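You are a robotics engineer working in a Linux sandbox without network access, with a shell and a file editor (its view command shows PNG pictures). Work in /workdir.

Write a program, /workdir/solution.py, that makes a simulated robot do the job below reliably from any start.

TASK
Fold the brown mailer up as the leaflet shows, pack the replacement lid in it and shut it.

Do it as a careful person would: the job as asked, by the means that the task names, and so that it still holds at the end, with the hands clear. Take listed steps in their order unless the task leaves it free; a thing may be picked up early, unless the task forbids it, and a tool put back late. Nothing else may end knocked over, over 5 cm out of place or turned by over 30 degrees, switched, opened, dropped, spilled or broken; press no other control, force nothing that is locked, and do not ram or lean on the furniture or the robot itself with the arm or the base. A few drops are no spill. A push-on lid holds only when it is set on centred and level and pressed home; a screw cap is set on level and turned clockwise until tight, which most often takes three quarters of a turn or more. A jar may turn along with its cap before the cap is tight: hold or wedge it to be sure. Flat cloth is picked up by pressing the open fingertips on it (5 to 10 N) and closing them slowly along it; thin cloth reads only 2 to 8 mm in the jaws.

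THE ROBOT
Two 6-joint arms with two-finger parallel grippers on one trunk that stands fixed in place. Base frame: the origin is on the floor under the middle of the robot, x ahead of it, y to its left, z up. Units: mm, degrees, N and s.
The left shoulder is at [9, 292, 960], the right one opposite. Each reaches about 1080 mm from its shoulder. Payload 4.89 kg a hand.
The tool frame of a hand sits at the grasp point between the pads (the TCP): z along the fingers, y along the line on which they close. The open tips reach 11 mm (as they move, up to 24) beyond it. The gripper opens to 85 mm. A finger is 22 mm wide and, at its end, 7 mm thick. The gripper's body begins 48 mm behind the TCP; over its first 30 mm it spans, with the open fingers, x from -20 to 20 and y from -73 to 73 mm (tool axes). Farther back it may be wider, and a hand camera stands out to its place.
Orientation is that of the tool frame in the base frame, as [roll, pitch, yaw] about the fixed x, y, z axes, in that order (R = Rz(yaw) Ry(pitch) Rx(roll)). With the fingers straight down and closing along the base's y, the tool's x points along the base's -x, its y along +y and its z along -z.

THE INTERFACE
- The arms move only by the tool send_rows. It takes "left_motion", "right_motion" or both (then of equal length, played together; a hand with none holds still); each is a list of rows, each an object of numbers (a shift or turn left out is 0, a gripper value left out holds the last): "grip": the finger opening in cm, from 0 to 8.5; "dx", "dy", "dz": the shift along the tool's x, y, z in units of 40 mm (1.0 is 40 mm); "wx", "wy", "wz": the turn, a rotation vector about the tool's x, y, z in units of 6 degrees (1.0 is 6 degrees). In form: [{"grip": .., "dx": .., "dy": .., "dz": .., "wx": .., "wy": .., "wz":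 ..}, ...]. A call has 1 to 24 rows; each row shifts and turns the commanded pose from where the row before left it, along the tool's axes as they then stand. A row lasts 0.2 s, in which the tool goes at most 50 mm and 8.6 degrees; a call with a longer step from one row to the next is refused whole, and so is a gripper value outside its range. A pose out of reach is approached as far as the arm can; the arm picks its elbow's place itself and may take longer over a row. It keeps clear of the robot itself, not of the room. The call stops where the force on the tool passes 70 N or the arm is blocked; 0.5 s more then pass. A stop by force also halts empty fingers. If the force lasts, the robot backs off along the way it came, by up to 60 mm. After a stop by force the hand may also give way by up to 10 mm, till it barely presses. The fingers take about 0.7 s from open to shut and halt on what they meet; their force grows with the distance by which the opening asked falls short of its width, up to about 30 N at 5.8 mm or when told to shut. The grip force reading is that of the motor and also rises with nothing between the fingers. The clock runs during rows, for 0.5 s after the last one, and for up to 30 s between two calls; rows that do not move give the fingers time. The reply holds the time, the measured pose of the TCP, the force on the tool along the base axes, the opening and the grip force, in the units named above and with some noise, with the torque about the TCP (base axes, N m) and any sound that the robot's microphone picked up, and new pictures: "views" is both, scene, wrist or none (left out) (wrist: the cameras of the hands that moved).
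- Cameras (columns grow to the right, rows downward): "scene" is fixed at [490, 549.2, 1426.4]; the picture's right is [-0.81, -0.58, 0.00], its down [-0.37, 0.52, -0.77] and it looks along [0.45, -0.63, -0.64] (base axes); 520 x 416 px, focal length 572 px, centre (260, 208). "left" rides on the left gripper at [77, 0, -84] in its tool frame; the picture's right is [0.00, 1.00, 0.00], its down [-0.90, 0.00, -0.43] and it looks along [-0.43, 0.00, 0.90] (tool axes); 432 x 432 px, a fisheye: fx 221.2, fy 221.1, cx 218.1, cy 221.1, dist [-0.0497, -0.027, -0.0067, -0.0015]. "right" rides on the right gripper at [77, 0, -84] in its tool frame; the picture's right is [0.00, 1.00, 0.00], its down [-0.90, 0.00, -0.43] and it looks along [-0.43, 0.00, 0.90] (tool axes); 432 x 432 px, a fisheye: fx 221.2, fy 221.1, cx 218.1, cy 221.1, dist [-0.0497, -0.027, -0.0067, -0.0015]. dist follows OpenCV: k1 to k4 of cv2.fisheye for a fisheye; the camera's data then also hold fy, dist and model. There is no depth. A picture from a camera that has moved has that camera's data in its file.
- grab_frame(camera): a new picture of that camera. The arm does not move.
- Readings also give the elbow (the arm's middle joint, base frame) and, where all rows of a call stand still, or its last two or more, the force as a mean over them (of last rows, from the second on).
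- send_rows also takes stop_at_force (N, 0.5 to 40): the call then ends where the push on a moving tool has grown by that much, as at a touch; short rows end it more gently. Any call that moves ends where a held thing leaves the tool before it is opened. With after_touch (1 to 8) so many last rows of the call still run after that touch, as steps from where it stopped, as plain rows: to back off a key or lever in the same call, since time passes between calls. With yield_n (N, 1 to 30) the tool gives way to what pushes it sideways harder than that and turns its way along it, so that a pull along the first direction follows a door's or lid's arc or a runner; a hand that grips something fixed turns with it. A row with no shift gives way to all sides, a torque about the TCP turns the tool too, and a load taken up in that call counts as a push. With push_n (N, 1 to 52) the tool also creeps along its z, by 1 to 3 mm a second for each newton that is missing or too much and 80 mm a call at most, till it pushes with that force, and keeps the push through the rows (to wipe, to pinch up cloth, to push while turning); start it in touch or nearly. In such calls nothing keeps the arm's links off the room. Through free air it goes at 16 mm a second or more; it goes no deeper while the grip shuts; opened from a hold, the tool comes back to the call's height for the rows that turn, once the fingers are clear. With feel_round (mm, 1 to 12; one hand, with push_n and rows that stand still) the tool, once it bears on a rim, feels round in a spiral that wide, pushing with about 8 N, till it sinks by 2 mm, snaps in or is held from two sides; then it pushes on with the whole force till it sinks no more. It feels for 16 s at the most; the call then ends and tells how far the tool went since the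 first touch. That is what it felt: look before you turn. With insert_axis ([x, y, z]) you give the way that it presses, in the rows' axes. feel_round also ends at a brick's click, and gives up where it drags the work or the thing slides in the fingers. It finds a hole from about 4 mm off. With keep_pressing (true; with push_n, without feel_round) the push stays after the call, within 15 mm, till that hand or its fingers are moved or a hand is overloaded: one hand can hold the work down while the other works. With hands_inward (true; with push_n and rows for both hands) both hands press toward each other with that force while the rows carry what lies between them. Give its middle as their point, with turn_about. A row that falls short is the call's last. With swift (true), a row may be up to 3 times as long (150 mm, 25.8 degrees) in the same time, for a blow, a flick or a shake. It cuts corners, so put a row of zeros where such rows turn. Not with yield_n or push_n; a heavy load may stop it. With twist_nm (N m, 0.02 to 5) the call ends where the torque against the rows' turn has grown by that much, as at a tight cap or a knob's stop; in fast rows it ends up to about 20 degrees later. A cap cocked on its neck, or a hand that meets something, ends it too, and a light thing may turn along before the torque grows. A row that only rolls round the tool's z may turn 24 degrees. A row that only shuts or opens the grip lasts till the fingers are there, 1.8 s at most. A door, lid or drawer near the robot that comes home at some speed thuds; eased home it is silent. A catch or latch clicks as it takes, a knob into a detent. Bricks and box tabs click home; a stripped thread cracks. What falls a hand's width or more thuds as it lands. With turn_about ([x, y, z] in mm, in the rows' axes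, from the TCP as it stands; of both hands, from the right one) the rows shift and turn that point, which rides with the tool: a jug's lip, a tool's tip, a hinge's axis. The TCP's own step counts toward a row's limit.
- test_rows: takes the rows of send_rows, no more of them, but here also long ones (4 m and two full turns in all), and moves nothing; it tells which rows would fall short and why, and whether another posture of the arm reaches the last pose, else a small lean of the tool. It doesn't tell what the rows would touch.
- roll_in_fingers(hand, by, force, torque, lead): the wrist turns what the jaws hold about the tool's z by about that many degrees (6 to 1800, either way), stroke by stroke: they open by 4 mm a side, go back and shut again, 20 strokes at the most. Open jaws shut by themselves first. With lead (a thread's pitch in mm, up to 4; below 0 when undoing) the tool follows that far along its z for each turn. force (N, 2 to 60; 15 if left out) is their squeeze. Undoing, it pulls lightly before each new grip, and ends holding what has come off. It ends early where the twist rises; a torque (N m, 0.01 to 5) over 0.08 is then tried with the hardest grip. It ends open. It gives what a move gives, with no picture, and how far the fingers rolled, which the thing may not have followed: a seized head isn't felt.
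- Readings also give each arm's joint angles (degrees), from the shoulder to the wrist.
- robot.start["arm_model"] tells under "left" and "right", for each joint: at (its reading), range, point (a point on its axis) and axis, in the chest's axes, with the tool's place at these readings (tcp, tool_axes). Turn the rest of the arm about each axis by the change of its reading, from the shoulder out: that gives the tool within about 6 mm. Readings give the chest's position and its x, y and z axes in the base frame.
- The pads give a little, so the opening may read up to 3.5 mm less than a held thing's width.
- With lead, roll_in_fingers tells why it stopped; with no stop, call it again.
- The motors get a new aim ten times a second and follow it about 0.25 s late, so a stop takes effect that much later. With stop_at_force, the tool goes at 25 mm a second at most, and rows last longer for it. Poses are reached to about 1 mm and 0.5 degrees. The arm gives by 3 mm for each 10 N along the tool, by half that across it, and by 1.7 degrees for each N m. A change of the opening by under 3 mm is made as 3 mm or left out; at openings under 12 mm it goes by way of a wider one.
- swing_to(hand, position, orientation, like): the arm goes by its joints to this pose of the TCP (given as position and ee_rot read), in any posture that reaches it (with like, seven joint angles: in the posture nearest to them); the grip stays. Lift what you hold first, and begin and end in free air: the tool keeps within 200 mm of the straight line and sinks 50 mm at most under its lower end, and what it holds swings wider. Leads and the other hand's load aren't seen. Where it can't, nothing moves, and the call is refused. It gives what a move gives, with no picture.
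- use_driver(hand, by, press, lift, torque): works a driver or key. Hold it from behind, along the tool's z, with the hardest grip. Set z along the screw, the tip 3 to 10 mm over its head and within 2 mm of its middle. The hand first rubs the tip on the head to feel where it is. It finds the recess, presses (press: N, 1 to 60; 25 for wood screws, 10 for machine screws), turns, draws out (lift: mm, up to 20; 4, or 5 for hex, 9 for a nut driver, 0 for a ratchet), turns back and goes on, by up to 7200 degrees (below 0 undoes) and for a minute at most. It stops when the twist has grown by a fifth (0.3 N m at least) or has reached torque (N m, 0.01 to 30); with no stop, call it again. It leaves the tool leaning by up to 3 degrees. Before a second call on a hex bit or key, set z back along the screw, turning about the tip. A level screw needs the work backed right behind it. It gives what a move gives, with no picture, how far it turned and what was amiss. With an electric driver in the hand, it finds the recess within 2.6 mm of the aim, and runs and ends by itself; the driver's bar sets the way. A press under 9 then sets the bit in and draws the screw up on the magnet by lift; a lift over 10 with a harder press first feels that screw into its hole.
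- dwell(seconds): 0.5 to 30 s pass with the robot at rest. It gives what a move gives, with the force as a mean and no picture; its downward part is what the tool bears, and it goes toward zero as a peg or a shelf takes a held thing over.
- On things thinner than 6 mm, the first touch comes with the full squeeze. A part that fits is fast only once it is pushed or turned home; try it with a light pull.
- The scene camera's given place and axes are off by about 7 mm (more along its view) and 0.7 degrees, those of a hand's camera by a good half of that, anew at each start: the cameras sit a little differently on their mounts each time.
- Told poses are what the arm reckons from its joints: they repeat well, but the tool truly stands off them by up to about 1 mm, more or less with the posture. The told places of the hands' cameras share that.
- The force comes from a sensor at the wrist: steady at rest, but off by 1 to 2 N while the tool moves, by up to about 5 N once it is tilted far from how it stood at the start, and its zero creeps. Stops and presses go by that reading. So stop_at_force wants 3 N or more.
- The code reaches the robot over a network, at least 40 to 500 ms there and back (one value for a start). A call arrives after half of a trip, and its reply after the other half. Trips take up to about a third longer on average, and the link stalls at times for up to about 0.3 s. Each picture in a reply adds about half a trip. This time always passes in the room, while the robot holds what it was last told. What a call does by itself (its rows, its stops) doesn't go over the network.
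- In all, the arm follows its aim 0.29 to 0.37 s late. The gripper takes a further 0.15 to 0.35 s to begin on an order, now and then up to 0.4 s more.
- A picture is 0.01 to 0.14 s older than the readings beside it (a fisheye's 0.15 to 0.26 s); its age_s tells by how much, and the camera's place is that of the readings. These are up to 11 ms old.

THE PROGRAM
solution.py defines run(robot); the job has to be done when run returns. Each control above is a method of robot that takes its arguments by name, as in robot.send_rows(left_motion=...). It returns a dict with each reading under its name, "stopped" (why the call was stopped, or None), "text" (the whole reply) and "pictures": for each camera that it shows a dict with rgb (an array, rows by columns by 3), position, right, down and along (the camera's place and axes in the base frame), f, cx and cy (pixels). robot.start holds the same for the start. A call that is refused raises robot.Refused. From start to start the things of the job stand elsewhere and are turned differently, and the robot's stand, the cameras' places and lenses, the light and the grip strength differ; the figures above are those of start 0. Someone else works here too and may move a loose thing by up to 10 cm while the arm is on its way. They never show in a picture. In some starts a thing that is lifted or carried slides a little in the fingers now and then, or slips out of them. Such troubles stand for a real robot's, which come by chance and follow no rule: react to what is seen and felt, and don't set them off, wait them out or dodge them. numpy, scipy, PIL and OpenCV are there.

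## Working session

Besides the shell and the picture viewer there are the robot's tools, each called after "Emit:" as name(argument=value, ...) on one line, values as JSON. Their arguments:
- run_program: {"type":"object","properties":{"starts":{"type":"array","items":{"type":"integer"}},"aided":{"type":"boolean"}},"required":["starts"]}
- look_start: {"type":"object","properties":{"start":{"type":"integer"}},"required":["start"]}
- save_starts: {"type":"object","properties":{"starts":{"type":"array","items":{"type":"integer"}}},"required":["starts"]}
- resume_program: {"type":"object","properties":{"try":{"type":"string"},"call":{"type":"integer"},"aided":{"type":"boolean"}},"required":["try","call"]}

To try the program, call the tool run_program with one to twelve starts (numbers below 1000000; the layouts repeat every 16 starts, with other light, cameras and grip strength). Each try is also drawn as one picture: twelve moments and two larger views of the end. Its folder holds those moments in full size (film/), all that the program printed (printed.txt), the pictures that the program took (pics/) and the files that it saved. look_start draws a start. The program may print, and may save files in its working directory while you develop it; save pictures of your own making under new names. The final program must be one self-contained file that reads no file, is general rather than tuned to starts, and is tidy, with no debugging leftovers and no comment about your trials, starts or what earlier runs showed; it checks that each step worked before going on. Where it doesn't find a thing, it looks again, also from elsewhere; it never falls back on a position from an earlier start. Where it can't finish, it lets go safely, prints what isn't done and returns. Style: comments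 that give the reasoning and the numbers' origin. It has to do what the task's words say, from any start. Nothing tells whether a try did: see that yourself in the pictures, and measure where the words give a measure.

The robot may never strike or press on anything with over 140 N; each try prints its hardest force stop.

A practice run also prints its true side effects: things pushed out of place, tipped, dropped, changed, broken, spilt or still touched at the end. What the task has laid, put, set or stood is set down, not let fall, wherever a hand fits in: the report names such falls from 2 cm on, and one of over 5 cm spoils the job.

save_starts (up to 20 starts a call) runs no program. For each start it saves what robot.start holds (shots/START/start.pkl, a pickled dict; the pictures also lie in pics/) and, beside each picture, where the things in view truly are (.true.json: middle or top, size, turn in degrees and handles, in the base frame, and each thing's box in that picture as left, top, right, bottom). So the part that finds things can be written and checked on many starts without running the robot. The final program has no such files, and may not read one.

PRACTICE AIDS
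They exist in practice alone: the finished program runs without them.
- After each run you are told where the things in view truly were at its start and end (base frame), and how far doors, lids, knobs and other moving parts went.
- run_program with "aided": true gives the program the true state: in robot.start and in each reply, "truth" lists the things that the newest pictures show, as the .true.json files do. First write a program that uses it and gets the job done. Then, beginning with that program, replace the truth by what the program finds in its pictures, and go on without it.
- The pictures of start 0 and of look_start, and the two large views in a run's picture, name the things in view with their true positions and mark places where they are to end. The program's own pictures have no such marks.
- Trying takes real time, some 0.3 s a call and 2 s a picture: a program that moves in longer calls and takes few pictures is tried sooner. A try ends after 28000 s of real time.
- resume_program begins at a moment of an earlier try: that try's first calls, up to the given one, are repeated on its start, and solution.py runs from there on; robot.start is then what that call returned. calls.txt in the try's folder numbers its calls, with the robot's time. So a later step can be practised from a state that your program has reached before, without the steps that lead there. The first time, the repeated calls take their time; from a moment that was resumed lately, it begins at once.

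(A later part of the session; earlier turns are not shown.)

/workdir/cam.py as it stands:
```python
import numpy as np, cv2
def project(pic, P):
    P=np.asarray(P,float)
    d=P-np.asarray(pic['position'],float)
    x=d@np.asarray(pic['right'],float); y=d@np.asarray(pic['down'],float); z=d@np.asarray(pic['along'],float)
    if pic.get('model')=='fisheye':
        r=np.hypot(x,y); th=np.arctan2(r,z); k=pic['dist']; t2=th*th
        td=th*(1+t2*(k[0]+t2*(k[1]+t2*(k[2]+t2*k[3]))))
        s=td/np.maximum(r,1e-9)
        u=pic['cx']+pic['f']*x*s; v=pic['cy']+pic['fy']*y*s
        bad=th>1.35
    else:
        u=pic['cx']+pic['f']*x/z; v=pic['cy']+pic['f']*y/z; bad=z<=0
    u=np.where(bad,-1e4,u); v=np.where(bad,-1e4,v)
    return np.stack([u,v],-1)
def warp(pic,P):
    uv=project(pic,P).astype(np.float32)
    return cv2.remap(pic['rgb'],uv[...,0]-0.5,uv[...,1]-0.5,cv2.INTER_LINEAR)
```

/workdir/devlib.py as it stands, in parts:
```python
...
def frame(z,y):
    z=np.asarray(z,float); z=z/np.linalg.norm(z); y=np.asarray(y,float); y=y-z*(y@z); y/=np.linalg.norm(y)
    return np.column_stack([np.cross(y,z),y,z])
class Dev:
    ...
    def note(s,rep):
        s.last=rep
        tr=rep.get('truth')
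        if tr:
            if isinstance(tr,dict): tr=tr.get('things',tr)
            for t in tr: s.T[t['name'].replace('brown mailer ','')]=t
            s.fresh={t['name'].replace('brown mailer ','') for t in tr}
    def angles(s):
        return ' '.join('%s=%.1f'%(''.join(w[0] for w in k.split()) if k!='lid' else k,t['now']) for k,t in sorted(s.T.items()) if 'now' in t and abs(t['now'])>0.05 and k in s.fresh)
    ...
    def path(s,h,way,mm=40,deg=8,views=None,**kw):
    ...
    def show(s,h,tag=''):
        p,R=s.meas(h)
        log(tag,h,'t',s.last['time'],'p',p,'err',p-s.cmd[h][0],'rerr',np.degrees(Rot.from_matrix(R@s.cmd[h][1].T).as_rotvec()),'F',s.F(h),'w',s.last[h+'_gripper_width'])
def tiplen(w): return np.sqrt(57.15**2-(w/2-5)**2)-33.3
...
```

View /workdir/my/a.png

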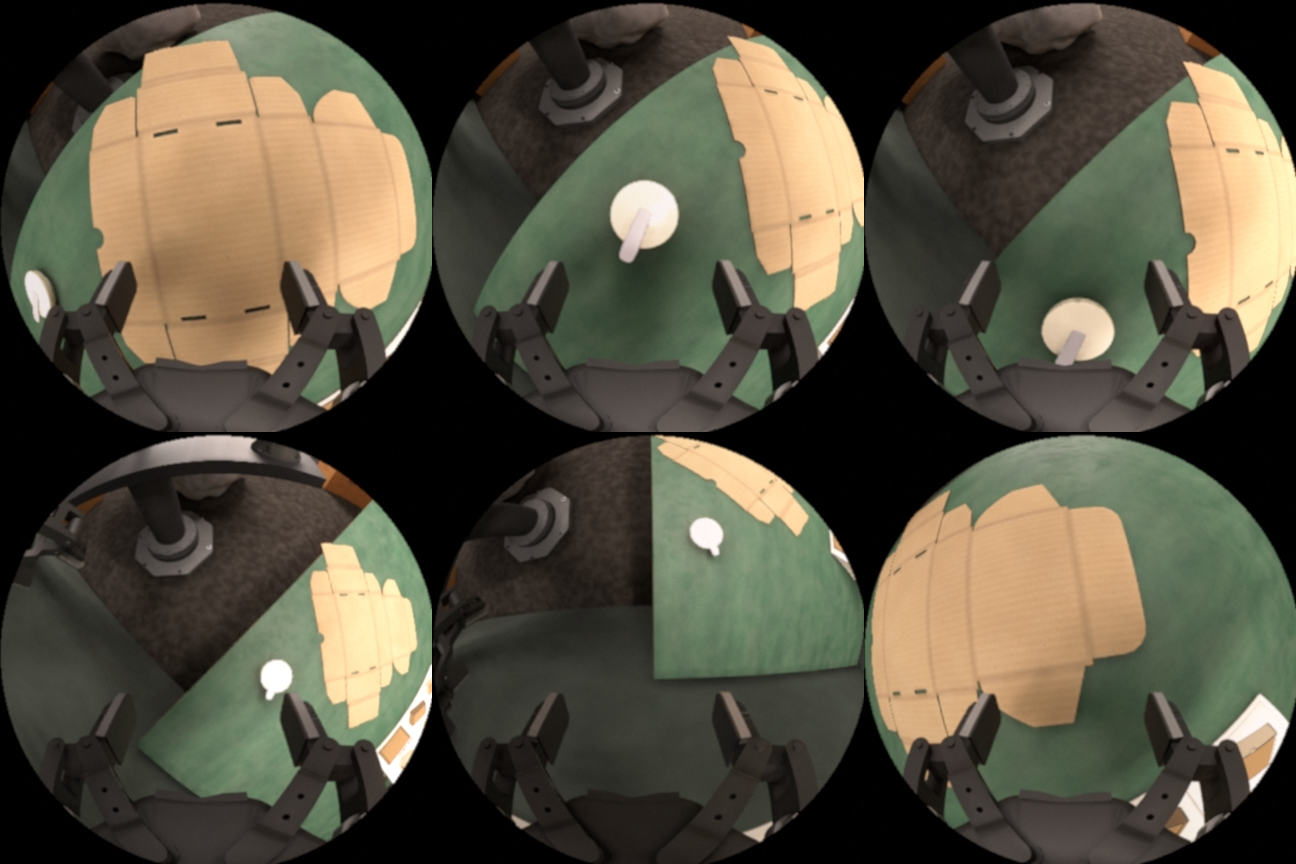

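View /workdir/my/b.png

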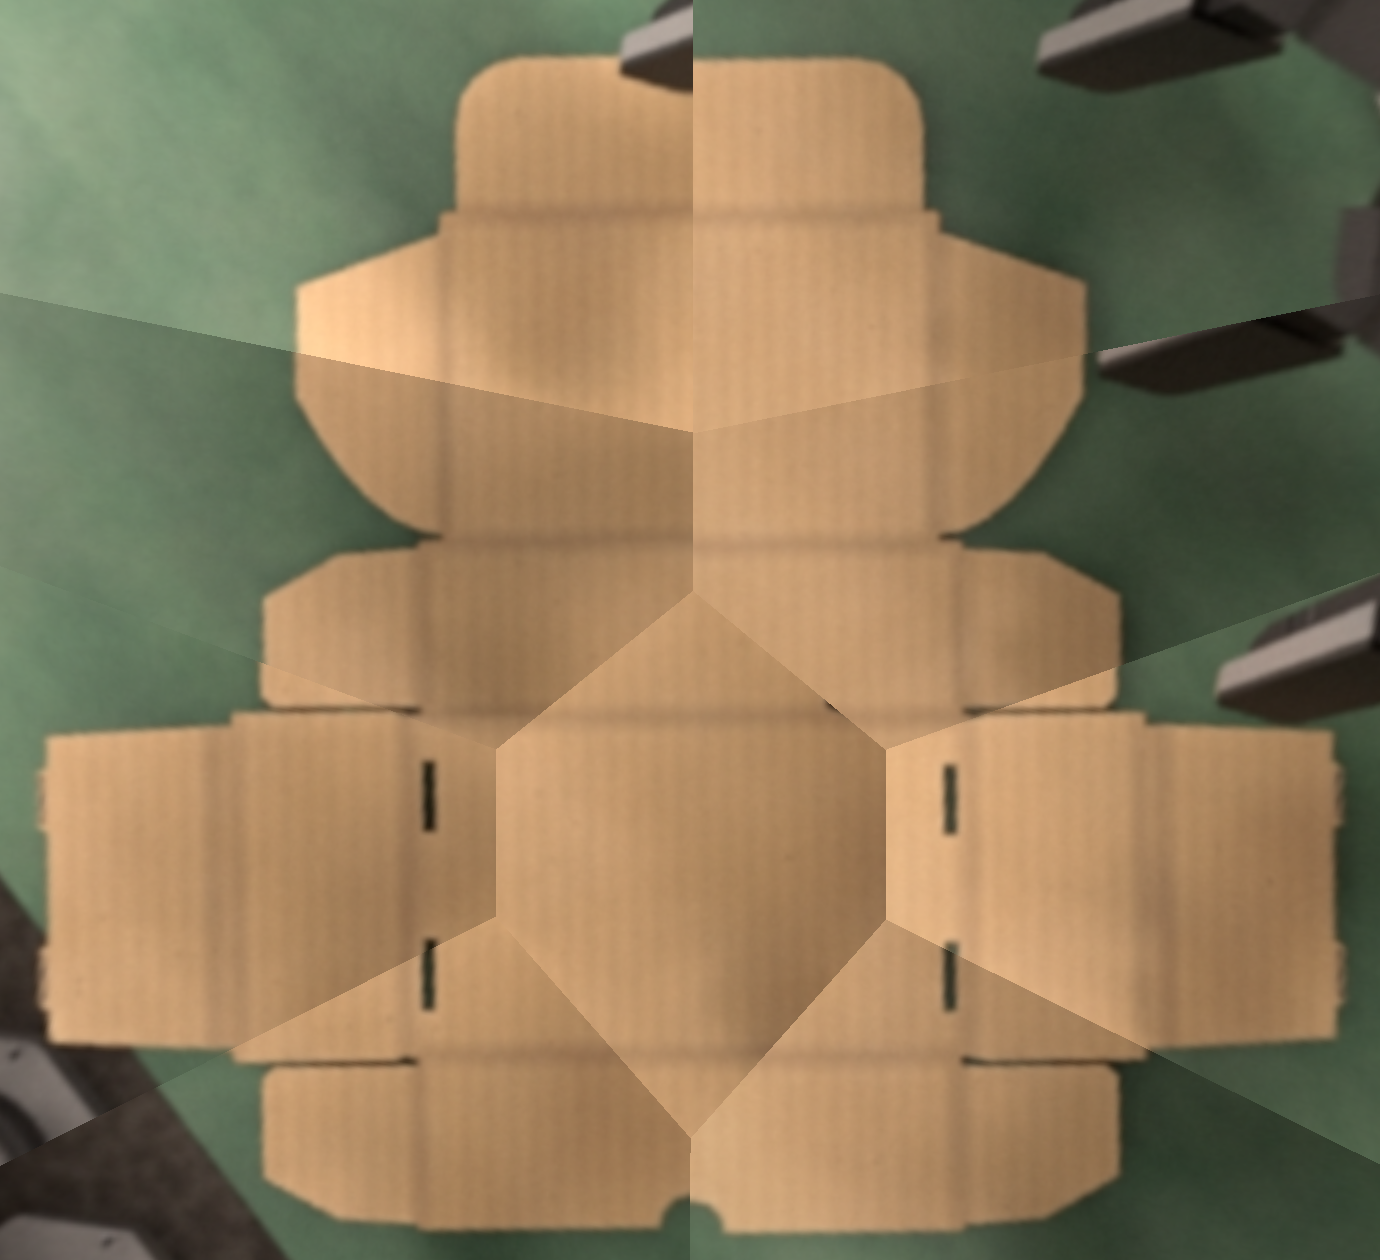

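```bash
cd /workdir
cat > t2.py <<'EOF'
import pickle,numpy as np,cv2
from cam import *
from devlib import *
o=pickle.load(open('runs/016_start3/looks.pkl','rb'))
def rect(p,z):
    U,V=np.meshgrid(np.arange(700,-300,-2.),np.arange(500,-900,-2.))
    P=np.array([790,90,z])+U[...,None]*np.array([-1,1,0])/2**.5+V[...,None]*np.array([1,1,0])/2**.5
    w=(255*(warp(p,P)/255.)**0.6).astype(np.uint8); w[250,::4]=(255,255,0); w[::4,350]=(255,255,0); return w
cv2.imwrite('my/a.png',np.hstack([rect(o[12][0],740),rect(o[12][0],0),rect(o[11][0],0)])[...,::-1])
EOF
python3 t2.py
```

```text
(no output)
```

View /workdir/my/a.png

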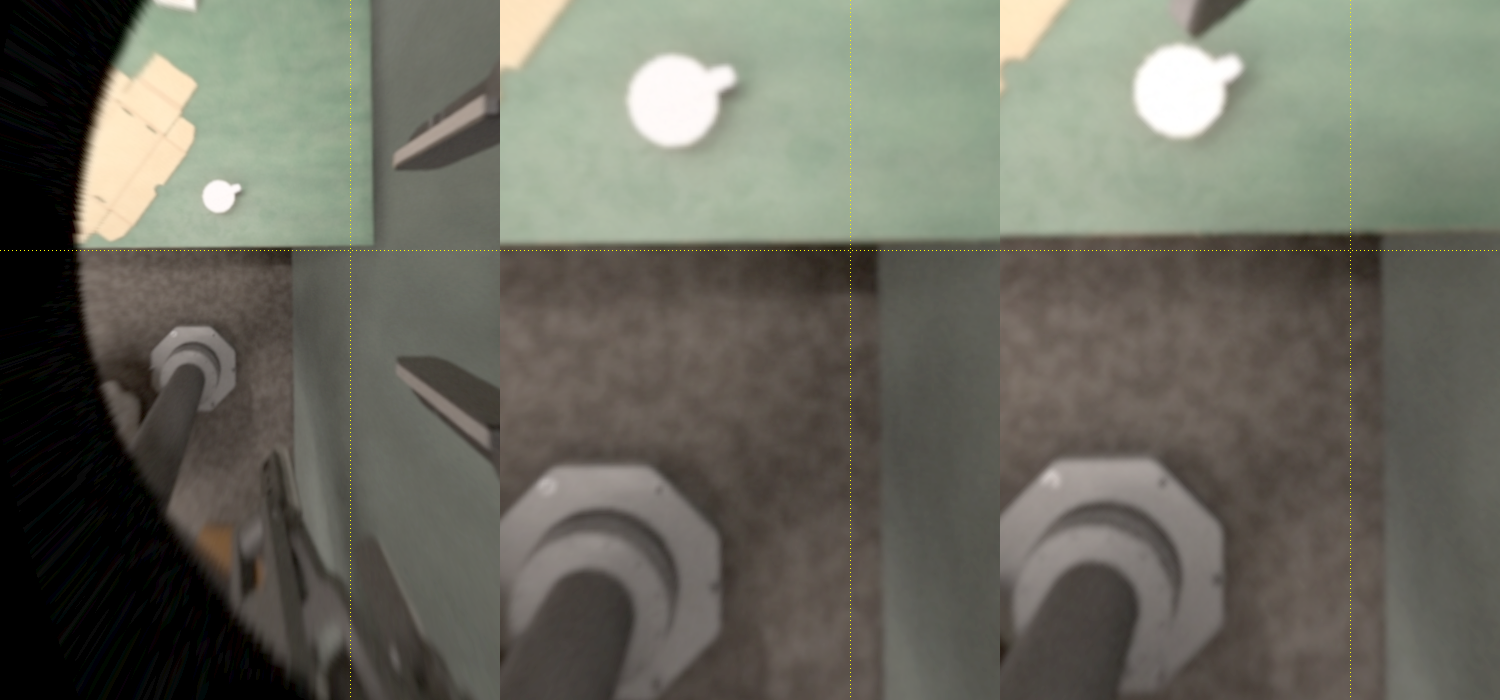

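```bash
cd /workdir
mkdir -p src && cat > src/a_geo.py <<'EOF'
"""Fold a roll-end mailer from its flat blank, pack the replacement lid and shut it.

Box frame: origin on the table under the middle of the base panel, x to the right,
y from the front wall to the lid, z up.  Units are mm, degrees and N.
"""
import cv2
import numpy as np
from scipy.optimize import least_squares
from scipy.spatial.transform import Rotation

X, Y, Z = np.eye(3)
TABLE = 740.0  # height of the table top


class Trouble(Exception):
    """A step could not be brought to its end."""


def vec(*v):
    return np.array(v, float)


def unit(v):
    return np.asarray(v, float) / np.linalg.norm(v)


def turn(axis, deg):
    return Rotation.from_rotvec(unit(axis) * np.radians(deg)).as_matrix()


def wrap(deg):
    return (deg + 180.0) % 360.0 - 180.0


def steps(a, b, step):
    """From a to b, both included, in equal steps no longer than step."""
    return np.linspace(a, b, int(np.ceil(abs(b - a) / step)) + 1)


# ---------------------------------------------------------------- the blank

CARD = 3.0  # thickness; the creases turn about its middle
FRONT_Y, BACK_Y, LID_Y, FLAP_Y, FLAP_END = -56.5, 56.5, 114.7, 224.3, 276.0
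SIDE_X, EAR_X, WING_X, TOP_X, INNER_X = 93.3, 89.8, 81.8, 151.4, 158.2


def _mirrored(half):
    return half + [(-x, y) for x, y in half[::-1]]


def _panels():
    """name: (parent, point on the crease, way out from it, convex outline), all as the blank lies flat.

    The outlines were measured on rectified close-ups of the blank.  A side's panels are named (part, +-1).
    """
    p = {
        'base': (None, None, None, _mirrored([(SIDE_X, FRONT_Y), (SIDE_X, BACK_Y)])),
        'front': ('base', (0, FRONT_Y), -Y, _mirrored([(90.5, -114.8), (90.5, FRONT_Y)])),
        'back': ('base', (0, BACK_Y), Y, _mirrored([(90.5, BACK_Y), (90.5, LID_Y)])),
        'lid': ('back', (0, LID_Y), Y, _mirrored([(83.2, LID_Y), (83.2, FLAP_Y)])),
        'flap': ('lid', (0, FLAP_Y), Y, _mirrored([(77.7, FLAP_Y), (77.7, 252), (75.9, 261.2), (70.7, 269),
                                                   (62.9, 274.2), (53.7, FLAP_END)])),
    }
    ear = [(EAR_X, 59), (140.5, 59), (143, 62), (143, 96.6), (118, 111), (EAR_X, 112.5)]
    wing = [(WING_X, 116.3), (95, 120), (106.5, 128), (120, 143.6), (131.6, 163.3), (131.6, 200.6), (WING_X, 218.1)]
    for s in (1, -1):
        def side(outline, f=1):
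            return [(s * x, f * y) for x, y in outline]

        def strip(x0, y0, x1, y1):
            return side([(x0, -y0), (x1, -y1), (x1, y1), (x0, y0)])

        p['front ear', s] = ('front', (s * EAR_X, -86), s * X, side(ear, -1))
        p['back ear', s] = ('back', (s * EAR_X, 86), s * X, side(ear))
        p['wing', s] = ('lid', (s * WING_X, 167), s * X, side(wing))
        p['outer', s] = ('base', (s * SIDE_X, 0), s * X, strip(SIDE_X, 57.7, TOP_X, 57.7))
        p['top', s] = (('outer', s), (s * TOP_X, 0), s * X, strip(TOP_X, 53.6, INNER_X, 53.5))
        p['inner', s] = (('top', s), (s * INNER_X, 0), s * X, strip(INNER_X, 53.5, 214.7, 51))
    return p


PANELS = _panels()


def placed(name, folds):
    """(Q, t) such that Q @ p + t is where the flat blank's point p of that panel is at these fold angles."""
    parent, point, out, _ = PANELS[name]
    if parent is None:
        return np.eye(3), np.zeros(3)
    Q, t = placed(parent, folds)
    own, pivot = turn(np.cross(out, Z), folds.get(name, 0.0)), vec(*point, CARD / 2)
    return Q @ own, Q @ (pivot - own @ pivot) + t


def on_panel(name, folds, x, y, z=CARD / 2):
    Q, t = placed(name, folds)
    return Q @ vec(x, y, z) + t


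def depth_in(outline, xy):
    """How far the points lie inside a convex outline; below 0 outside."""
    a = np.asarray(outline, float)
    edge = np.roll(a, -1, 0) - a
    normal = edge[:, ::-1] * [-1, 1] / np.linalg.norm(edge, axis=1)[:, None]
    normal *= np.sign(normal[0] @ (a.mean(0) - a[0]))
    return (xy @ normal.T - (a * normal).sum(1)).min(-1)


# ---------------------------------------------------------------- the gripper

def tip_length(opening):
    """How far the fingertips stand beyond the TCP: they swing on links of 57 mm."""
    return np.sqrt(57.15 ** 2 - (opening / 2 - 5) ** 2) - 33.3


def finger_points(opening):
    """Points on the long edges of the fingers' last 45 mm, in tool axes from the middle between the tips."""
    back = np.arange(0, 45, 0.5)
    thick = np.interp(back, [0, 5, 8, 38, 48], [6.5, 7, 13, 13, 30])
    wide = np.interp(back, [0, 2, 38, 45], [9.5, 11, 11, 13.5])
    return np.vstack([np.column_stack([sx * wide, sy * (opening / 2 + f * thick), -back])
                      for sx in (-1, 0, 1) for sy in (-1, 1) for f in (0, 1)])


def leaning(lean, toward, camera):
    """Tool axes: fingers down, the hand leant by lean toward that level way, its camera on the side camera."""
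    z = -(np.cos(np.radians(lean)) * Z + np.sin(np.radians(lean)) * unit(toward))
    x = unit(camera - z * (camera @ z))
    return np.column_stack([x, np.cross(z, x), z])


def pushing(name, folds, R, x, y):
    """Where the shut tips stand when they are under the point x, y of a panel and the fingers just bear on it."""
    Q, _ = placed(name, folds)
    points = finger_points(0) @ (Q.T @ R).T
    over = depth_in(PANELS[name][3], points[:, :2] + [x, y]) > 0
    return on_panel(name, folds, x, y, -points[over, 2].max())
EOF
cat > src/b_motion.py <<'EOF'


# ---------------------------------------------------------------- moving the hands

class Frame:
    """A level frame on the table top."""

    def __init__(self, x=0.0, y=0.0, yaw=0.0):
        self.origin, self.yaw, self.axes = vec(x, y, TABLE), float(yaw), turn(Z, yaw)

    def out(self, p):
        return np.asarray(p, float) @ self.axes.T + self.origin

    def into(self, p):
        return (np.asarray(p, float) - self.origin) @ self.axes

    def moved(self, x=0.0, y=0.0, yaw=0.0):
        return Frame(*self.out([x, y, 0])[:2], self.yaw + yaw)


class Hand:
    """One arm.  Its poses are those of the middle between the fingertips, in the job's current box frame."""

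    def __init__(self, job, name):
        self.job, self.name = job, name
        self.opening = min(85.0, self.read('gripper_width'))
        self.sync()

    def read(self, what):
        return np.array(self.job.readings[f'{self.name}_{what}'], float)

    def measured(self):
        return self.read('position'), Rotation.from_euler('xyz', self.read('ee_rot'), degrees=True).as_matrix()

    def sync(self):
        """Rows are relative; an unloaded arm is where it was told to be, so its reading renews the bookkeeping."""
        self.aim = self.measured()

    def _in_box(self, pose):
        p, R = pose
        return self.job.box.into(p + R[:, 2] * tip_length(self.opening)), self.job.box.axes.T @ R

    @property
    def tip(self):
        return self._in_box(self.aim)[0]

    @property
    def axes(self):
        return self._in_box(self.aim)[1]

    @property
    def true_tip(self):
        return self._in_box(self.measured())[0]

    @property
    def force(self):
        return self.read('ft_force') @ self.job.box.axes

    def send(self, rows, **options):
        return self.job.note(self.job.robot.send_rows(**{f'{self.name}_motion': rows}, **options))

    def follow(self, way, mm=8.0, deg=4.0, **options):
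        """Goes through the (tip, axes[, opening]) of way at mm and deg a row; tells why it stopped, if it did."""
        box, (p, R), opening = self.job.box, self.aim, self.opening
        rows, after = [], []
        for tip, axes, *grip in way:
            opening = grip[0] if grip else opening
            R_end = box.axes @ axes
            p_end = box.out(tip) - R_end[:, 2] * tip_length(opening)
            spin = Rotation.from_matrix(R.T @ R_end).as_rotvec()
            n = max(1, int(np.ceil(max(np.linalg.norm(p_end - p) / mm, np.degrees(np.linalg.norm(spin)) / deg))))
            shift = (p_end - p) / n
            for _ in range(n):
                row = dict(zip(('dx', 'dy', 'dz', 'wx', 'wy', 'wz'),
                               map(float, [*R.T @ shift / 40, *np.degrees(spin) / n / 6])))
                if grip:
                    row['grip'] = opening / 10
                p, R = p + shift, R @ Rotation.from_rotvec(spin / n).as_matrix()
                rows.append(row)
                after.append(((p, R), opening))
        for i in range(0, len(rows), 24):
            reply = self.send(rows[i:i + 24], **options)
            self.aim, self.opening = after[min(i + 24, len(rows)) - 1]
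            if reply['stopped']:
                self.sync()
                return reply['stopped']
        return None

    def work(self, way, mm=8.0, deg=4.0):
        """Like follow, where a stop means that something is in the way."""
        stopped = self.follow(way, mm, deg)
        if stopped and 'left the tool' not in stopped:
            raise Trouble(f'the {self.name} hand was stopped: {stopped}')

    def travel(self, *way):
        """Through free air to the last pose of way, with a check and a trim of where the hand has come to."""
        tip, axes = way[-1][:2]
        self.work([*way, (tip, axes)], 40, 8)
        for _ in range(3):
            self.sync()
            off = np.linalg.norm(self.tip - tip)
            if off < 0.5:
                return
            self.work([(tip, axes)] * 2, 20, 4)
        self.sync()
        if np.linalg.norm(self.tip - tip) > 3:
            raise Trouble(f'the {self.name} hand cannot reach its place')

    def shift(self, by, mm=8.0):
        self.work([(self.tip + by, self.axes)], mm)

    def grip(self, opening):
        self.send([{'grip': opening / 10}] * 4)
        self.opening = opening
        return float(self.read('gripper_width'))

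    def feel(self, by, force=3.0):
        """Creeps by that much at most; True if it touched something on the way."""
        return bool(self.follow([(self.tip + by, self.axes)], 2.0, stop_at_force=force))

    def press(self, force):
        """Bears down with that force until this hand is moved again."""
        self.send([{}] * 5, push_n=force, keep_pressing=True, insert_axis=[float(v) for v in self.aim[1].T @ -Z])
        self.sync()
EOF
cat > src/d_job.py <<'EOF'


# ---------------------------------------------------------------- the job

class Job:
    def __init__(self, robot):
        self.robot, self.readings, self.box = robot, dict(robot.start), Frame()
        self.hands = {-1: Hand(self, 'left'), 1: Hand(self, 'right')}
        self.m = -1  # the side of the arm that is nearer to the work
        self.folds = {}

    def note(self, reply):
        self.readings.update(reply)
        return reply

    def mark(self, what):
        pass

    @property
    def near(self):
        return self.hands[self.m]

    @property
    def far(self):
        return self.hands[-self.m]

    def rest_pose(self, s):
        if s == self.m:
            return vec(s * 170, -20, 280), leaning(0, -Y, -Y)
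        return vec(s * 110, -170, 220), leaning(30, -Y, -Y)

    def rest(self, s):
        self.hands[s].travel(self.rest_pose(s))

    def hold_base(self, s, x, y, R, force=25):
        """Sets the shut fingers on the base panel and keeps it pressed to the table."""
        hand = self.hands[s]
        tip = vec(x, y, CARD - (finger_points(0) @ R.T)[:, 2].min())
        hand.travel((tip + 8 * Z - 110 * R[:, 2], R, 0), (tip + 8 * Z, R))
        if not hand.feel(-16 * Z, 4):
            raise Trouble('the base panel was not felt')
        hand.press(force)

    def let_go_base(self, s):
        hand = self.hands[s]
        hand.shift(16 * Z)
        hand.sync()
        hand.shift(-110 * hand.axes[:, 2], 30)
        self.rest(s)

    def sweep(self, s, name, R, x, y, angles, folds, hold=3.0):
        """Folds a panel through the angles with the shut fingers, holds it there and lets it spring back."""
        hand = self.hands[s]
        way = [(pushing(name, {**folds, name: a}, R, x, y), R) for a in angles]
        hand.work(way)
        self.note(self.robot.dwell(seconds=hold))
        self.mark(f'{name} held')
        return way

    def raise_back(self):
        m, hand = self.m, self.near
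        self.hold_base(-m, 0, -10, leaning(50, -Y, -Y))
        R, opening = leaning(7, Y, m * X), 30.0

        def with_pad_at(p, axes):
            return p - opening / 2 * axes[:, 1] * np.sign(axes[1, 1]), axes

        start = vec(0, FLAP_END + 7, 8)
        hand.travel((*with_pad_at(start + 120 * Z, R), opening), with_pad_at(start, R))
        if not hand.feel(-14 * Z, 4):
            raise Trouble('the table was not felt')
        hand.shift(-0.3 * Z)
        if not hand.feel(-16 * Y, 3):
            raise Trouble('the edge of the flap was not felt')
        hand.shift(-2.5 * Y)
        self.mark('edge')
        crease = vec(0, FLAP_Y, 0)
        arm = hand.tip + opening / 2 * R[:, 1] * np.sign(R[1, 1]) - crease
        hand.work([with_pad_at(crease + turn(X, a) @ arm, R) for a in steps(0, 55, 5)], 2)
        self.mark('flap lifted')

        def flap_pose(folds, y, beside=0.0):
            Q, _ = placed('flap', folds)
            axes = np.column_stack([m * X, np.cross(-Q @ Y, m * X), -Q @ Y])
            return on_panel('flap', folds, 0, y, CARD / 2 + beside), axes

        folds = {'flap': 55}
        hand.work([flap_pose(folds, FLAP_END - 4, 13.5), flap_pose(folds, FLAP_END - 25, 11)], 4, 4)
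        hand.work([flap_pose(folds, FLAP_END - 25, 4)], 4)
        tip = flap_pose(folds, FLAP_END - 25)
        hand.work([(*tip, 0)] * 5)
        self.mark('flap gripped')
        way = [flap_pose({'back': b, 'lid': 25 * min(1, b / 60), 'flap': np.interp(b, [0, 50, 100], [55, 10, 0])},
                         FLAP_END - 25) for b in steps(0, 100, 5)]
        hand.work(way, 15)
        self.mark('chain up')
        way = [flap_pose({'back': b, 'lid': 10, 'flap': 15}, FLAP_END - 25) for b in steps(85, 55, 10)]
        hand.work(way, 15)
        hand.grip(40)
        hand.sync()
        hand.shift(-60 * hand.axes[:, 2], 20)
        self.mark('chain free')
        R = leaning(45, Y, m * X)
        hand.travel((vec(0, 260, 230), R, 0), (vec(0, 200, 60), R), (vec(0, 125, 28), R))
        way = self.sweep(m, 'back', R, 0, BACK_Y + 42, steps(55, 133, 6), {})
        hand.work(way[:1:-1] + [(vec(0, 150, 60), R)], 15)
        self.mark('back done')
        hand.travel((vec(m * 200, 170, 200), R))
        self.rest(m)
        self.let_go_base(-m)

    def raise_front(self):
        m, hand = self.m, self.far
        self.hold_base(m, m * 35, 8, leaning(25, m * X, -Y))
        R = leaning(45, -Y, -Y)
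        x, y = -m * 26, FRONT_Y - 42
        first = pushing('front', {}, R, x, y)
        hand.travel((first + vec(0, -45, 60), R, 0), (first + vec(0, -45, -3), R), (first + vec(0, 0, -3), R))
        way = self.sweep(-m, 'front', R, x, y, steps(0, 133, 6), {})
        hand.work(way[:10:-1] + [(way[11][0] - 60 * R[:, 2], R)], 15)
        self.mark('front done')
        self.rest(-m)
        self.let_go_base(m)
EOF
cat > dev.py <<'EOF'
import sys,glob,pickle
sys.path.insert(0,'/workdir')
for f in sorted(glob.glob('/workdir/src/*.py')): exec(compile(open(f).read(),f,'exec'))
np.set_printoptions(precision=1, suppress=True, linewidth=200)
def log(*a):
    with open('log.txt','a') as f: print(*a,file=f)
NAMES={'front wall':'front','back wall':'back','lid':'lid','tuck flap':'flap'}
for w,s in (('left',-1),('right',1)):
    for a,b in (('front ear','front ear'),('back ear','back ear'),('lid wing','wing'),('outer wall','outer'),('wall top','top'),('inner wall','inner')): NAMES[w+' '+a]=(b,s)
def short(k): return k if isinstance(k,str) else 'LxR'[k[1]+1]+''.join(w[0] for w in k[0].split())
def truth_of(rep):
    tr=rep.get('truth') or []
    if isinstance(tr,dict): tr=tr.get('things',[])
    return {t['name'].replace('brown mailer ',''):t for t in tr}
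def true_frame(T,ang):
    A=[];Bp=[]
    for n,k in NAMES.items():
        if n not in T: continue
        par=PANELS[k][0]; ok=True; q=par
        while q!='base':
            ok&=q in ang; q=PANELS[q][0]
        if not ok or (not isinstance(k,str) and k[0] in('front ear','back ear','wing')): continue
        A.append(on_panel(par,ang,*PANELS[k][1])[:2]); Bp.append(T[n]['pivot'][:2])
    m=T.get('brown mailer')
    if m is None and len(A)<2: return None
    y0=0
    if m: A.append([0,0]); Bp.append(m['centre'][:2]); y0=m['yaw']
    A=np.array(A);Bp=np.array(Bp,float)
    def res(v):
        r=(A@turn(Z,v[2])[:2,:2].T+v[:2]-Bp).ravel()
        return np.append(r,wrap(v[2]-y0) if m else 0)
    return Frame(*least_squares(res,[*Bp.mean(0),y0]).x)
class Dev(Job):
    quiet=()
    def __init__(s,robot):
        s.T={}; s.ang={}; s.n=0
        super().__init__(robot); s.note(robot.start); s.n=0
    def note(s,rep):
        s.n+=1
        T=truth_of(rep)
        if T: s.T.update(T); s.fresh=T; s.ang.update({NAMES[n]:t['now'] for n,t in T.items() if n in NAMES})
        if rep.get('stopped') and 'changed by as much' not in rep['stopped']: log('   STOP',rep['stopped'][:120])
        for l in rep.get('text','').split('\n'):
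            if any(w in l.lower() for w in ('sound','click','thud','short','heard')): log('   TEXT',l[:160])
        return super().note(rep)
    def truth(s,cams=('scene','left','right')):
        T={}
        for c in cams:
            rep=s.note(s.robot.grab_frame(camera=c)); T.update(truth_of(rep))
        return T,{NAMES[n]:t['now'] for n,t in T.items() if n in NAMES}
    def mark(s,what):
        if any(q in what for q in s.quiet): return
        T,ang=s.truth(); f=true_frame(T,ang)
        off='' if f is None else '%s %.1f'%(s.box.into(f.origin)[:2],wrap(f.yaw-s.box.yaw))
        tl=T.get('brown mailer',{}).get('tilt',0)
        log('#%d %s: off %s%s |'%(s.n,what,off,' tilt %d'%tl if tl else ''),' '.join('%s=%.0f'%(short(k),v) for k,v in sorted(ang.items(),key=lambda kv:short(kv[0])) if abs(v)>1.5),'|',
            ' '.join('%s F%s w%.1f'%(h.name[0],np.round(h.force).astype(int),h.read('gripper_width')) for h in s.hands.values()))
    def true_box(s):
        T,ang=s.truth(); s.box=true_frame(T,ang); s.folds=ang; return s.box
def stand(c):
    if c[1]>300 or c[0]+c[1]<0: 
        o=vec(790,90,0)+340*unit([-1,1,0])+(35+5)*unit([1,1,0]); return Frame(o[0],o[1],-45)
    return Frame(590+35,250,-90)
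EOF
cat > solution.py <<'EOF'
import sys
sys.path.insert(0,'/workdir')
from dev import *
def run(robot):
    j=Dev(robot); j.true_box(); goal=stand(j.box.origin); h=j.near
    for it in range(6):
        d=j.box.into(goal.origin); a=wrap(goal.yaw-j.box.yaw); log('drag',d,a)
        if np.linalg.norm(d)<2 and abs(a)<0.8: break
        R=leaning(0,Y,-Y) if abs(a)<60 else leaning(0,Y,turn(Z,np.sign(a)*60)@-Y)
        P=vec(0,45,3)
        h.travel((P+100*Z,R,80),(P+8*Z,R)); h.feel(-16*Z,3); h.shift(-3*Z); p=h.tip
        h.work([(d*f+turn(Z,a*f)@p,turn(Z,a*f)@R) for f in steps(0,1,0.1)],10,3)
        log(h.force,h.read('gripper_width'))
        h.shift(15*Z); h.sync(); h.shift(150*Z,40); j.true_box()
    j.rest(-1); j.rest(1); j.mark('placed')
    j.raise_back(); j.true_box(); j.raise_front(); j.mark('end')
EOF
```

```text
(no output)
```

Emit:
run_program(starts=[8], aided=true)

```text
start 8: the program ran to its end; ended at 206 s after 159 calls; force stops 0; side effects: post lid on the floor; picture: runs/017_start8/film.png
truly, at the start (base frame, mm): brown mailer middle [469.0, 646.0, 741.0], turned -37.0 degrees; replacement lid middle [594.0, 353.0, 756.0], turned 47.0 degrees; brown mailer inside top [471.0, 649.0, 743.0], turned -37.0 degrees; brown mailer left inner wall middle [320.0, 759.0, 741.0], turned to 0.0 degrees (shut 90.0, open 0.0); brown mailer left wall top middle [345.0, 739.0, 741.0], turned to 0.0 degrees (shut 90.0, open 0.0); brown mailer left outer wall middle [371.0, 720.0, 741.0], turned to -0.0 degrees (shut 90.0, open 0.0); brown mailer left back ear middle [428.0, 783.0, 741.0], turned to 0.0 degrees (shut 90.0, open 0.0); brown mailer left front ear middle [326.0, 648.0, 741.0], turned to -0.0 degrees (shut 90.0,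 open 0.0); brown mailer left lid wing middle [489.0, 844.0, 741.0], turned to 0.0 degrees (shut 90.0, open 0.0); brown mailer back wall middle [520.0, 715.0, 741.0], turned to -0.0 degrees (shut 90.0, open 0.0); brown mailer front wall middle [417.0, 578.0, 741.0], turned to 0.0 degrees (shut 90.0, open 0.0); brown mailer lid middle [571.0, 781.0, 741.0], turned to -0.0 degrees (shut 90.0, open 0.0); brown mailer tuck flap middle [619.0, 845.0, 741.0], turned to -0.0 degrees (shut 90.0, open 0.0); brown mailer right back ear middle [611.0, 644.0, 741.0], turned to 0.0 degrees (shut 90.0, open 0.0); brown mailer right outer wall middle [566.0, 572.0, 741.0], turned to -0.0 degrees (shut 90.0, open 0.0)
truly, at the end (base frame, mm): brown mailer middle [569.0, 355.0, 742.0], turned -40.0 degrees; replacement lid middle [437.0, 47.0, 16.0], turned 36.0 degrees; brown mailer inside top [572.0, 358.0, 743.0], turned -40.0 degrees; brown mailer right front ear middle [616.0, 232.0, 768.0], turned to 0.0 degrees (shut 90.0, open 0.0); brown mailer front wall middle [528.0, 305.0, 769.0], turned to 74.3 degrees (shut 90.0, open 0.0); brown mailer left front ear middle [440.0, 379.0, 768.0], turned to 0.0 degrees (shut 90.0, open 0.0); brown mailer right outer wall middle [663.0, 276.0, 742.0], turned to 0.2 degrees (shut 90.0, open 0.0); brown mailer left wall top middle [451.0, 454.0, 742.0], turned to -0.0 degrees (shut 90.0, open 0.0); brown mailer left inner wall middle [426.0, 475.0, 742.0], turned to -0.0 degrees (shut 90.0, open 0.0); brown mailer right wall top middle [688.0, 255.0, 742.0], turned to 0.1 degrees (shut 90.0, open 0.0); brown mailer left outer wall middle [475.0, 433.0, 742.0], turned to 0.2 degrees (shut 90.0, open 0.0); brown mailer right inner wall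 middle [712.0, 235.0, 742.0], turned to -0.0 degrees (shut 90.0, open 0.0); brown mailer left back ear middle [535.0, 493.0, 742.0], turned to 0.2 degrees (shut 90.0, open 0.0); brown mailer right back ear middle [711.0, 345.0, 742.0], turned to 0.4 degrees (shut 90.0, open 0.0); brown mailer back wall middle [624.0, 420.0, 741.0], turned to -0.0 degrees (shut 90.0, open 0.0); brown mailer left lid wing middle [600.0, 551.0, 742.0], turned to 0.3 degrees (shut 90.0, open 0.0)
truly, parts that move: brown mailer left inner wall turns from 90 (shut) to 0 (open) degrees: 0 at the start, 0 to 0 on the way, -0 at the end; brown mailer left wall top turns from 90 (shut) to 0 (open) degrees: 0 at the start, 0 to 0 on the way, -0 at the end; brown mailer left outer wall turns from 90 (shut) to 0 (open) degrees: -0 at the start, -0 to 0.4 on the way, 0.2 at the end; brown mailer left back ear turns from 90 (shut) to 0 (open) degrees: 0 at the start, 0 to 0.2 on the way, 0.2 at the end; brown mailer left front ear turns from 90 (shut) to 0 (open) degrees: -0 at the start, -0 to 0.1 on the way, 0 at the end; brown mailer left lid wing turns from 90 (shut) to 0 (open) degrees: 0 at the start, 0 to 0.4 on the way, 0.3 at the end; brown mailer back wall turns from 90 (shut) to 0 (open) degrees: -0 at the start, -0 to 0.1 on the way, -0 at the end; brown mailer front wall turns from 90 (shut) to 0 (open) degrees: 0 at the start, 0 to 130.8 on the way, 74.3 at the end
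```

```bash
cd /workdir && ./lastlog 250
```

```text
/workdir/runs/017_start8/
drag [ 259.9 -163.9    0. ] -8.021450073403884
   STOP stopped in row 7 (left hand): the held thing left the tool; the commanded pose is now the measured one
[ 1.1 -0.7  1.6] 80.8
drag [159.  -89.8   0. ] -8.39699563454883
[-2.7  1.8  6.5] 81.2
   STOP stopped in row 2 (left hand): the held thing left the tool; the commanded pose is now the measured one
drag [ 85.  -43.5   0. ] -7.957363955219307
[-2.9  0.9  6.3] 81.2
   STOP stopped in row 2 (left hand): the held thing left the tool; the commanded pose is now the measured one
drag [ 39.2 -18.2   0. ] -7.461680961412583
[-3.2  1.3  6.9] 81.5
   STOP stopped in row 2 (left hand): the held thing left the tool; the commanded pose is now the measured one
drag [18.2 -8.7  0. ] -6.352382716849462
[-3.5  0.4  7.8] 81.5
   STOP stopped in row 2 (left hand): the held thing left the tool; the commanded pose is now the measured one
drag [ 9.2 -5.2  0. ] -5.385992036567586
[-3.3  1.6  6.8] 81.5
   STOP stopped in row 2 (left hand): the held thing left the tool; the commanded pose is now the measured one
#74 placed: off [-0.1 -0. ] -0.0 |  | l F[ 0  0 -1] w80.5 r F[ 0 -1  0] w85.0
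#85 edge: off [ 0. -0.] -0.0 |  | l F[0 7 0] w31.1 r F[ 0 -4 26] w0.0
#90 flap lifted: off [-0.2 -0.5] 0.1 | flap=52 | l F[-1  8  3] w31.1 r F[ 1 -6 25] w0.0
   TEXT heard: thud
#96 flap gripped: off [  0.2 -14.6] 0.1 | flap=35 | l F[-3 22 14] w0.0 r F[  1 -11  25] w0.0
   STOP stopped in row 6 (left hand): the held thing left the tool; the commanded pose is now the measured one
#100 chain up: off [  0.4 -14.5] 0.0 | flap=23 | l F[-1 -1 -1] w0.0 r F[  1 -11  25] w0.0
#107 chain free: off [  0.1 -13.5] 0.0 |  | l F[-1  0 -1] w39.9 r F[ 0 -7 24] w0.0
#116 back held: off [  0.2 -13.3] 0.0 |  | l F[-2  0  1] w0.0 r F[ 1 -6 24] w0.0
#120 back done: off [  0.1 -13.4] 0.0 | flap=23 | l F[-2 -1  0] w0.0 r F[ 0 -6 24] w0.0
#144 front held: off [0.3 0.9] 0.2 | front=131 | l F[-2 -1 24] w0.0 r F[ 1 -3  3] w0.0
#148 front done: off [0.3 0.9] 0.3 | front=74 | l F[-2 -1 24] w0.0 r F[0 0 1] w0.0
#159 end: off [0.1 0.9] 0.3 | front=74 | l F[-1  0  0] w0.0 r F[-1 -1  0] w0.0
```

```bash
cd /workdir && cat > solution.py <<'EOF'
import sys
sys.path.insert(0,'/workdir')
from dev import *
def run(robot):
    j=Dev(robot); j.true_box(); m=-1; hand=j.far; hand.opening=0; j.near.opening=0
    R = leaning(45, -Y, -Y); x, y = -m * 26, FRONT_Y - 42
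    for top,hold in ((133,10),(133,30),(133,60),(139,3),(139,30),(146,3),(146,30),(155,3),(155,30)):
        way=[(pushing('front',{'front':a},R,x,y),R) for a in steps(60,top,6)]
        hand.work(way,15)
        for i in range(0,hold,30): j.note(robot.dwell(seconds=min(30,hold-i)))
        j.note(robot.grab_frame(camera='left')); a=dict(j.ang); F=hand.force
        hand.work(way[::-1],15); j.note(robot.grab_frame(camera='left'))
        log(top,hold,'at',a['front'],'ears',a.get(('front ear',1)),a.get(('front ear',-1)),F,'set',j.ang['front'],j.ang.get(('front ear',1)))
EOF
```

```text
(no output)
```

Emit:
resume_program(try="017_start8", call=148, aided=true)

```text
start 8: the program ran to its end; ended at 469 s after 49 calls; force stops 0; side effects: post lid on the floor; post box is still touched; picture: runs/018_start8/film.png
truly, at the start (base frame, mm): brown mailer middle [469.0, 646.0, 741.0], turned -37.0 degrees; replacement lid middle [594.0, 353.0, 756.0], turned 47.0 degrees; brown mailer inside top [471.0, 649.0, 743.0], turned -37.0 degrees; brown mailer left inner wall middle [320.0, 759.0, 741.0], turned to 0.0 degrees (shut 90.0, open 0.0); brown mailer left wall top middle [345.0, 739.0, 741.0], turned to 0.0 degrees (shut 90.0, open 0.0); brown mailer left outer wall middle [371.0, 720.0, 741.0], turned to -0.0 degrees (shut 90.0, open 0.0); brown mailer left back ear middle [428.0, 783.0, 741.0], turned to 0.0 degrees (shut 90.0, open 0.0); brown mailer left front ear middle [326.0, 648.0, 741.0], turned to -0.0 degrees (shut 90.0, open 0.0); brown mailer left lid wing middle [489.0, 844.0, 741.0], turned to 0.0 degrees (shut 90.0, open 0.0); brown mailer back wall middle [520.0, 715.0, 741.0], turned to -0.0 degrees (shut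 90.0, open 0.0); brown mailer front wall middle [417.0, 578.0, 741.0], turned to 0.0 degrees (shut 90.0, open 0.0); brown mailer lid middle [571.0, 781.0, 741.0], turned to -0.0 degrees (shut 90.0, open 0.0); brown mailer tuck flap middle [619.0, 845.0, 741.0], turned to -0.0 degrees (shut 90.0, open 0.0); brown mailer right back ear middle [611.0, 644.0, 741.0], turned to 0.0 degrees (shut 90.0, open 0.0); brown mailer right outer wall middle [566.0, 572.0, 741.0], turned to -0.0 degrees (shut 90.0, open 0.0)
truly, at the end (base frame, mm): brown mailer middle [571.0, 356.0, 741.0], turned -39.0 degrees; replacement lid middle [437.0, 47.0, 16.0], turned 36.0 degrees; brown mailer inside top [573.0, 359.0, 743.0], turned -39.0 degrees; brown mailer front wall middle [534.0, 311.0, 770.0], turned to 85.9 degrees (shut 90.0, open 0.0); brown mailer left outer wall middle [476.0, 434.0, 742.0], turned to 0.1 degrees (shut 90.0, open 0.0); brown mailer back wall middle [625.0, 422.0, 741.0], turned to 0.0 degrees (shut 90.0, open 0.0); brown mailer left front ear middle [443.0, 380.0, 769.0], turned to -9.4 degrees (shut 90.0, open 0.0); brown mailer right front ear middle [620.0, 235.0, 769.0], turned to -9.4 degrees (shut 90.0, open 0.0); brown mailer left back ear middle [535.0, 494.0, 742.0], turned to 0.2 degrees (shut 90.0, open 0.0); brown mailer left wall top middle [451.0, 454.0, 742.0], turned to -0.1 degrees (shut 90.0, open 0.0); brown mailer left inner wall middle [427.0, 474.0, 742.0], turned to -0.0 degrees (shut 90.0, open 0.0); brown mailer right outer wall middle [666.0, 279.0, 742.0], turned to 0.0 degrees (shut 90.0, open 0.0); brown mailer lid middle [678.0, 487.0, 742.0], turned to -0.0 degrees (shut 90.0, open 0.0); brown mailer left lid wing middle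 [599.0, 553.0, 742.0], turned to 0.2 degrees (shut 90.0, open 0.0); brown mailer right wall top middle [691.0, 258.0, 742.0], turned to 0.0 degrees (shut 90.0, open 0.0); brown mailer right back ear middle [713.0, 349.0, 742.0], turned to 0.2 degrees (shut 90.0, open 0.0)
truly, parts that move: brown mailer left inner wall turns from 90 (shut) to 0 (open) degrees: 0 at the start, 0 to 0 on the way, -0 at the end; brown mailer left wall top turns from 90 (shut) to 0 (open) degrees: 0 at the start, -0.1 to 0 on the way, -0.1 at the end; brown mailer left outer wall turns from 90 (shut) to 0 (open) degrees: -0 at the start, -0 to 0.4 on the way, 0.1 at the end; brown mailer left back ear turns from 90 (shut) to 0 (open) degrees: 0 at the start, 0 to 0.2 on the way, 0.2 at the end; brown mailer left front ear turns from 90 (shut) to 0 (open) degrees: -0 at the start, -21.5 to 0.1 on the way, -9.4 at the end; brown mailer left lid wing turns from 90 (shut) to 0 (open) degrees: 0 at the start, 0 to 0.4 on the way, 0.2 at the end; brown mailer back wall turns from 90 (shut) to 0 (open) degrees: -0 at the start, -0 to 0.1 on the way, 0 at the end; brown mailer front wall turns from 90 (shut) to 0 (open) degrees: 0 at the start, 0 to 144 on the way, 85.9 at the end
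```

```bash
cd /workdir && ./lastlog 250; cat > solution.py <<'EOF'
import sys
sys.path.insert(0,'/workdir')
from dev import *
def run(robot):
    j=Dev(robot); j.true_box(); h=j.near; sg=1
    def loc():
        T,ang=j.truth(('left',)); f=true_frame(T,ang); return f
    for w,push,lean,roll,mm,dirn in ((85,3,0,0,10,X),(85,8,0,0,10,X),(85,14,0,0,10,X),(85,8,0,0,10,Y),(85,8,0,0,30,X),(85,8,0,0,3,X),(60,8,0,0,10,X),(60,14,0,0,10,X),(30,8,0,0,10,X),(85,8,15,0,10,X),(85,8,15,0,10,Y),(85,1,0,0,10,X),(0,5,0,0,10,X),(0,5,30,0,10,X)):
        R=leaning(lean,-Y,-Y); P=vec(0,20,3+11*np.sin(np.radians(lean)))
        h.travel((P+30*Z,R,w),(P+6*Z,R)); h.feel(-12*Z,3); h.shift(-push*Z); F0=h.force; w0=h.read('gripper_width')
        h.follow([(h.tip+sg*60*dirn,R)],mm); F=h.force
        h.follow([(h.tip+30*Z,R)]); h.sync(); h.follow([(h.tip+80*Z,R)],40); f=loc()
        log(w,push,lean,mm,sg*dirn,'F0',F0,'F',F,'w',w0,'moved',j.box.into(f.origin)[:2],'%.1f'%(f.yaw-j.box.yaw)); j.box=f; sg=-sg
EOF
```

```text
/workdir/runs/018_start8/
133 10 at 132.3 ears -0.1 -0.0 [-0.3 -3.5  0.6] set 78.5 -0.1
133 30 at 132.4 ears -0.1 -0.0 [ 0.4 -2.   2. ] set 78.7 -0.1
133 60 at 131.8 ears -0.0 -0.0 [-0. -2.  3.] set 78.7 -0.0
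139 3 at 135.3 ears -1.9 -1.9 [ 0.5 -5.2  3.4] set 80.1 -1.3
139 30 at 135.3 ears -1.8 -1.8 [ 1.  -3.6  3.3] set 80.4 -1.4
146 3 at 138.4 ears -7.4 -7.4 [ 0.6 -7.5  7.5] set 82.0 -1.2
146 30 at 138.2 ears -7.2 -7.2 [ 0.5 -6.5  7.6] set 82.3 -1.3
155 3 at 142.9 ears -17.9 -17.9 [ -1.4 -10.5  10.4] set 84.6 -5.4
155 30 at 144.0 ears -21.5 -21.5 [ 1.9 -8.8  9.4] set 85.9 -9.4
```

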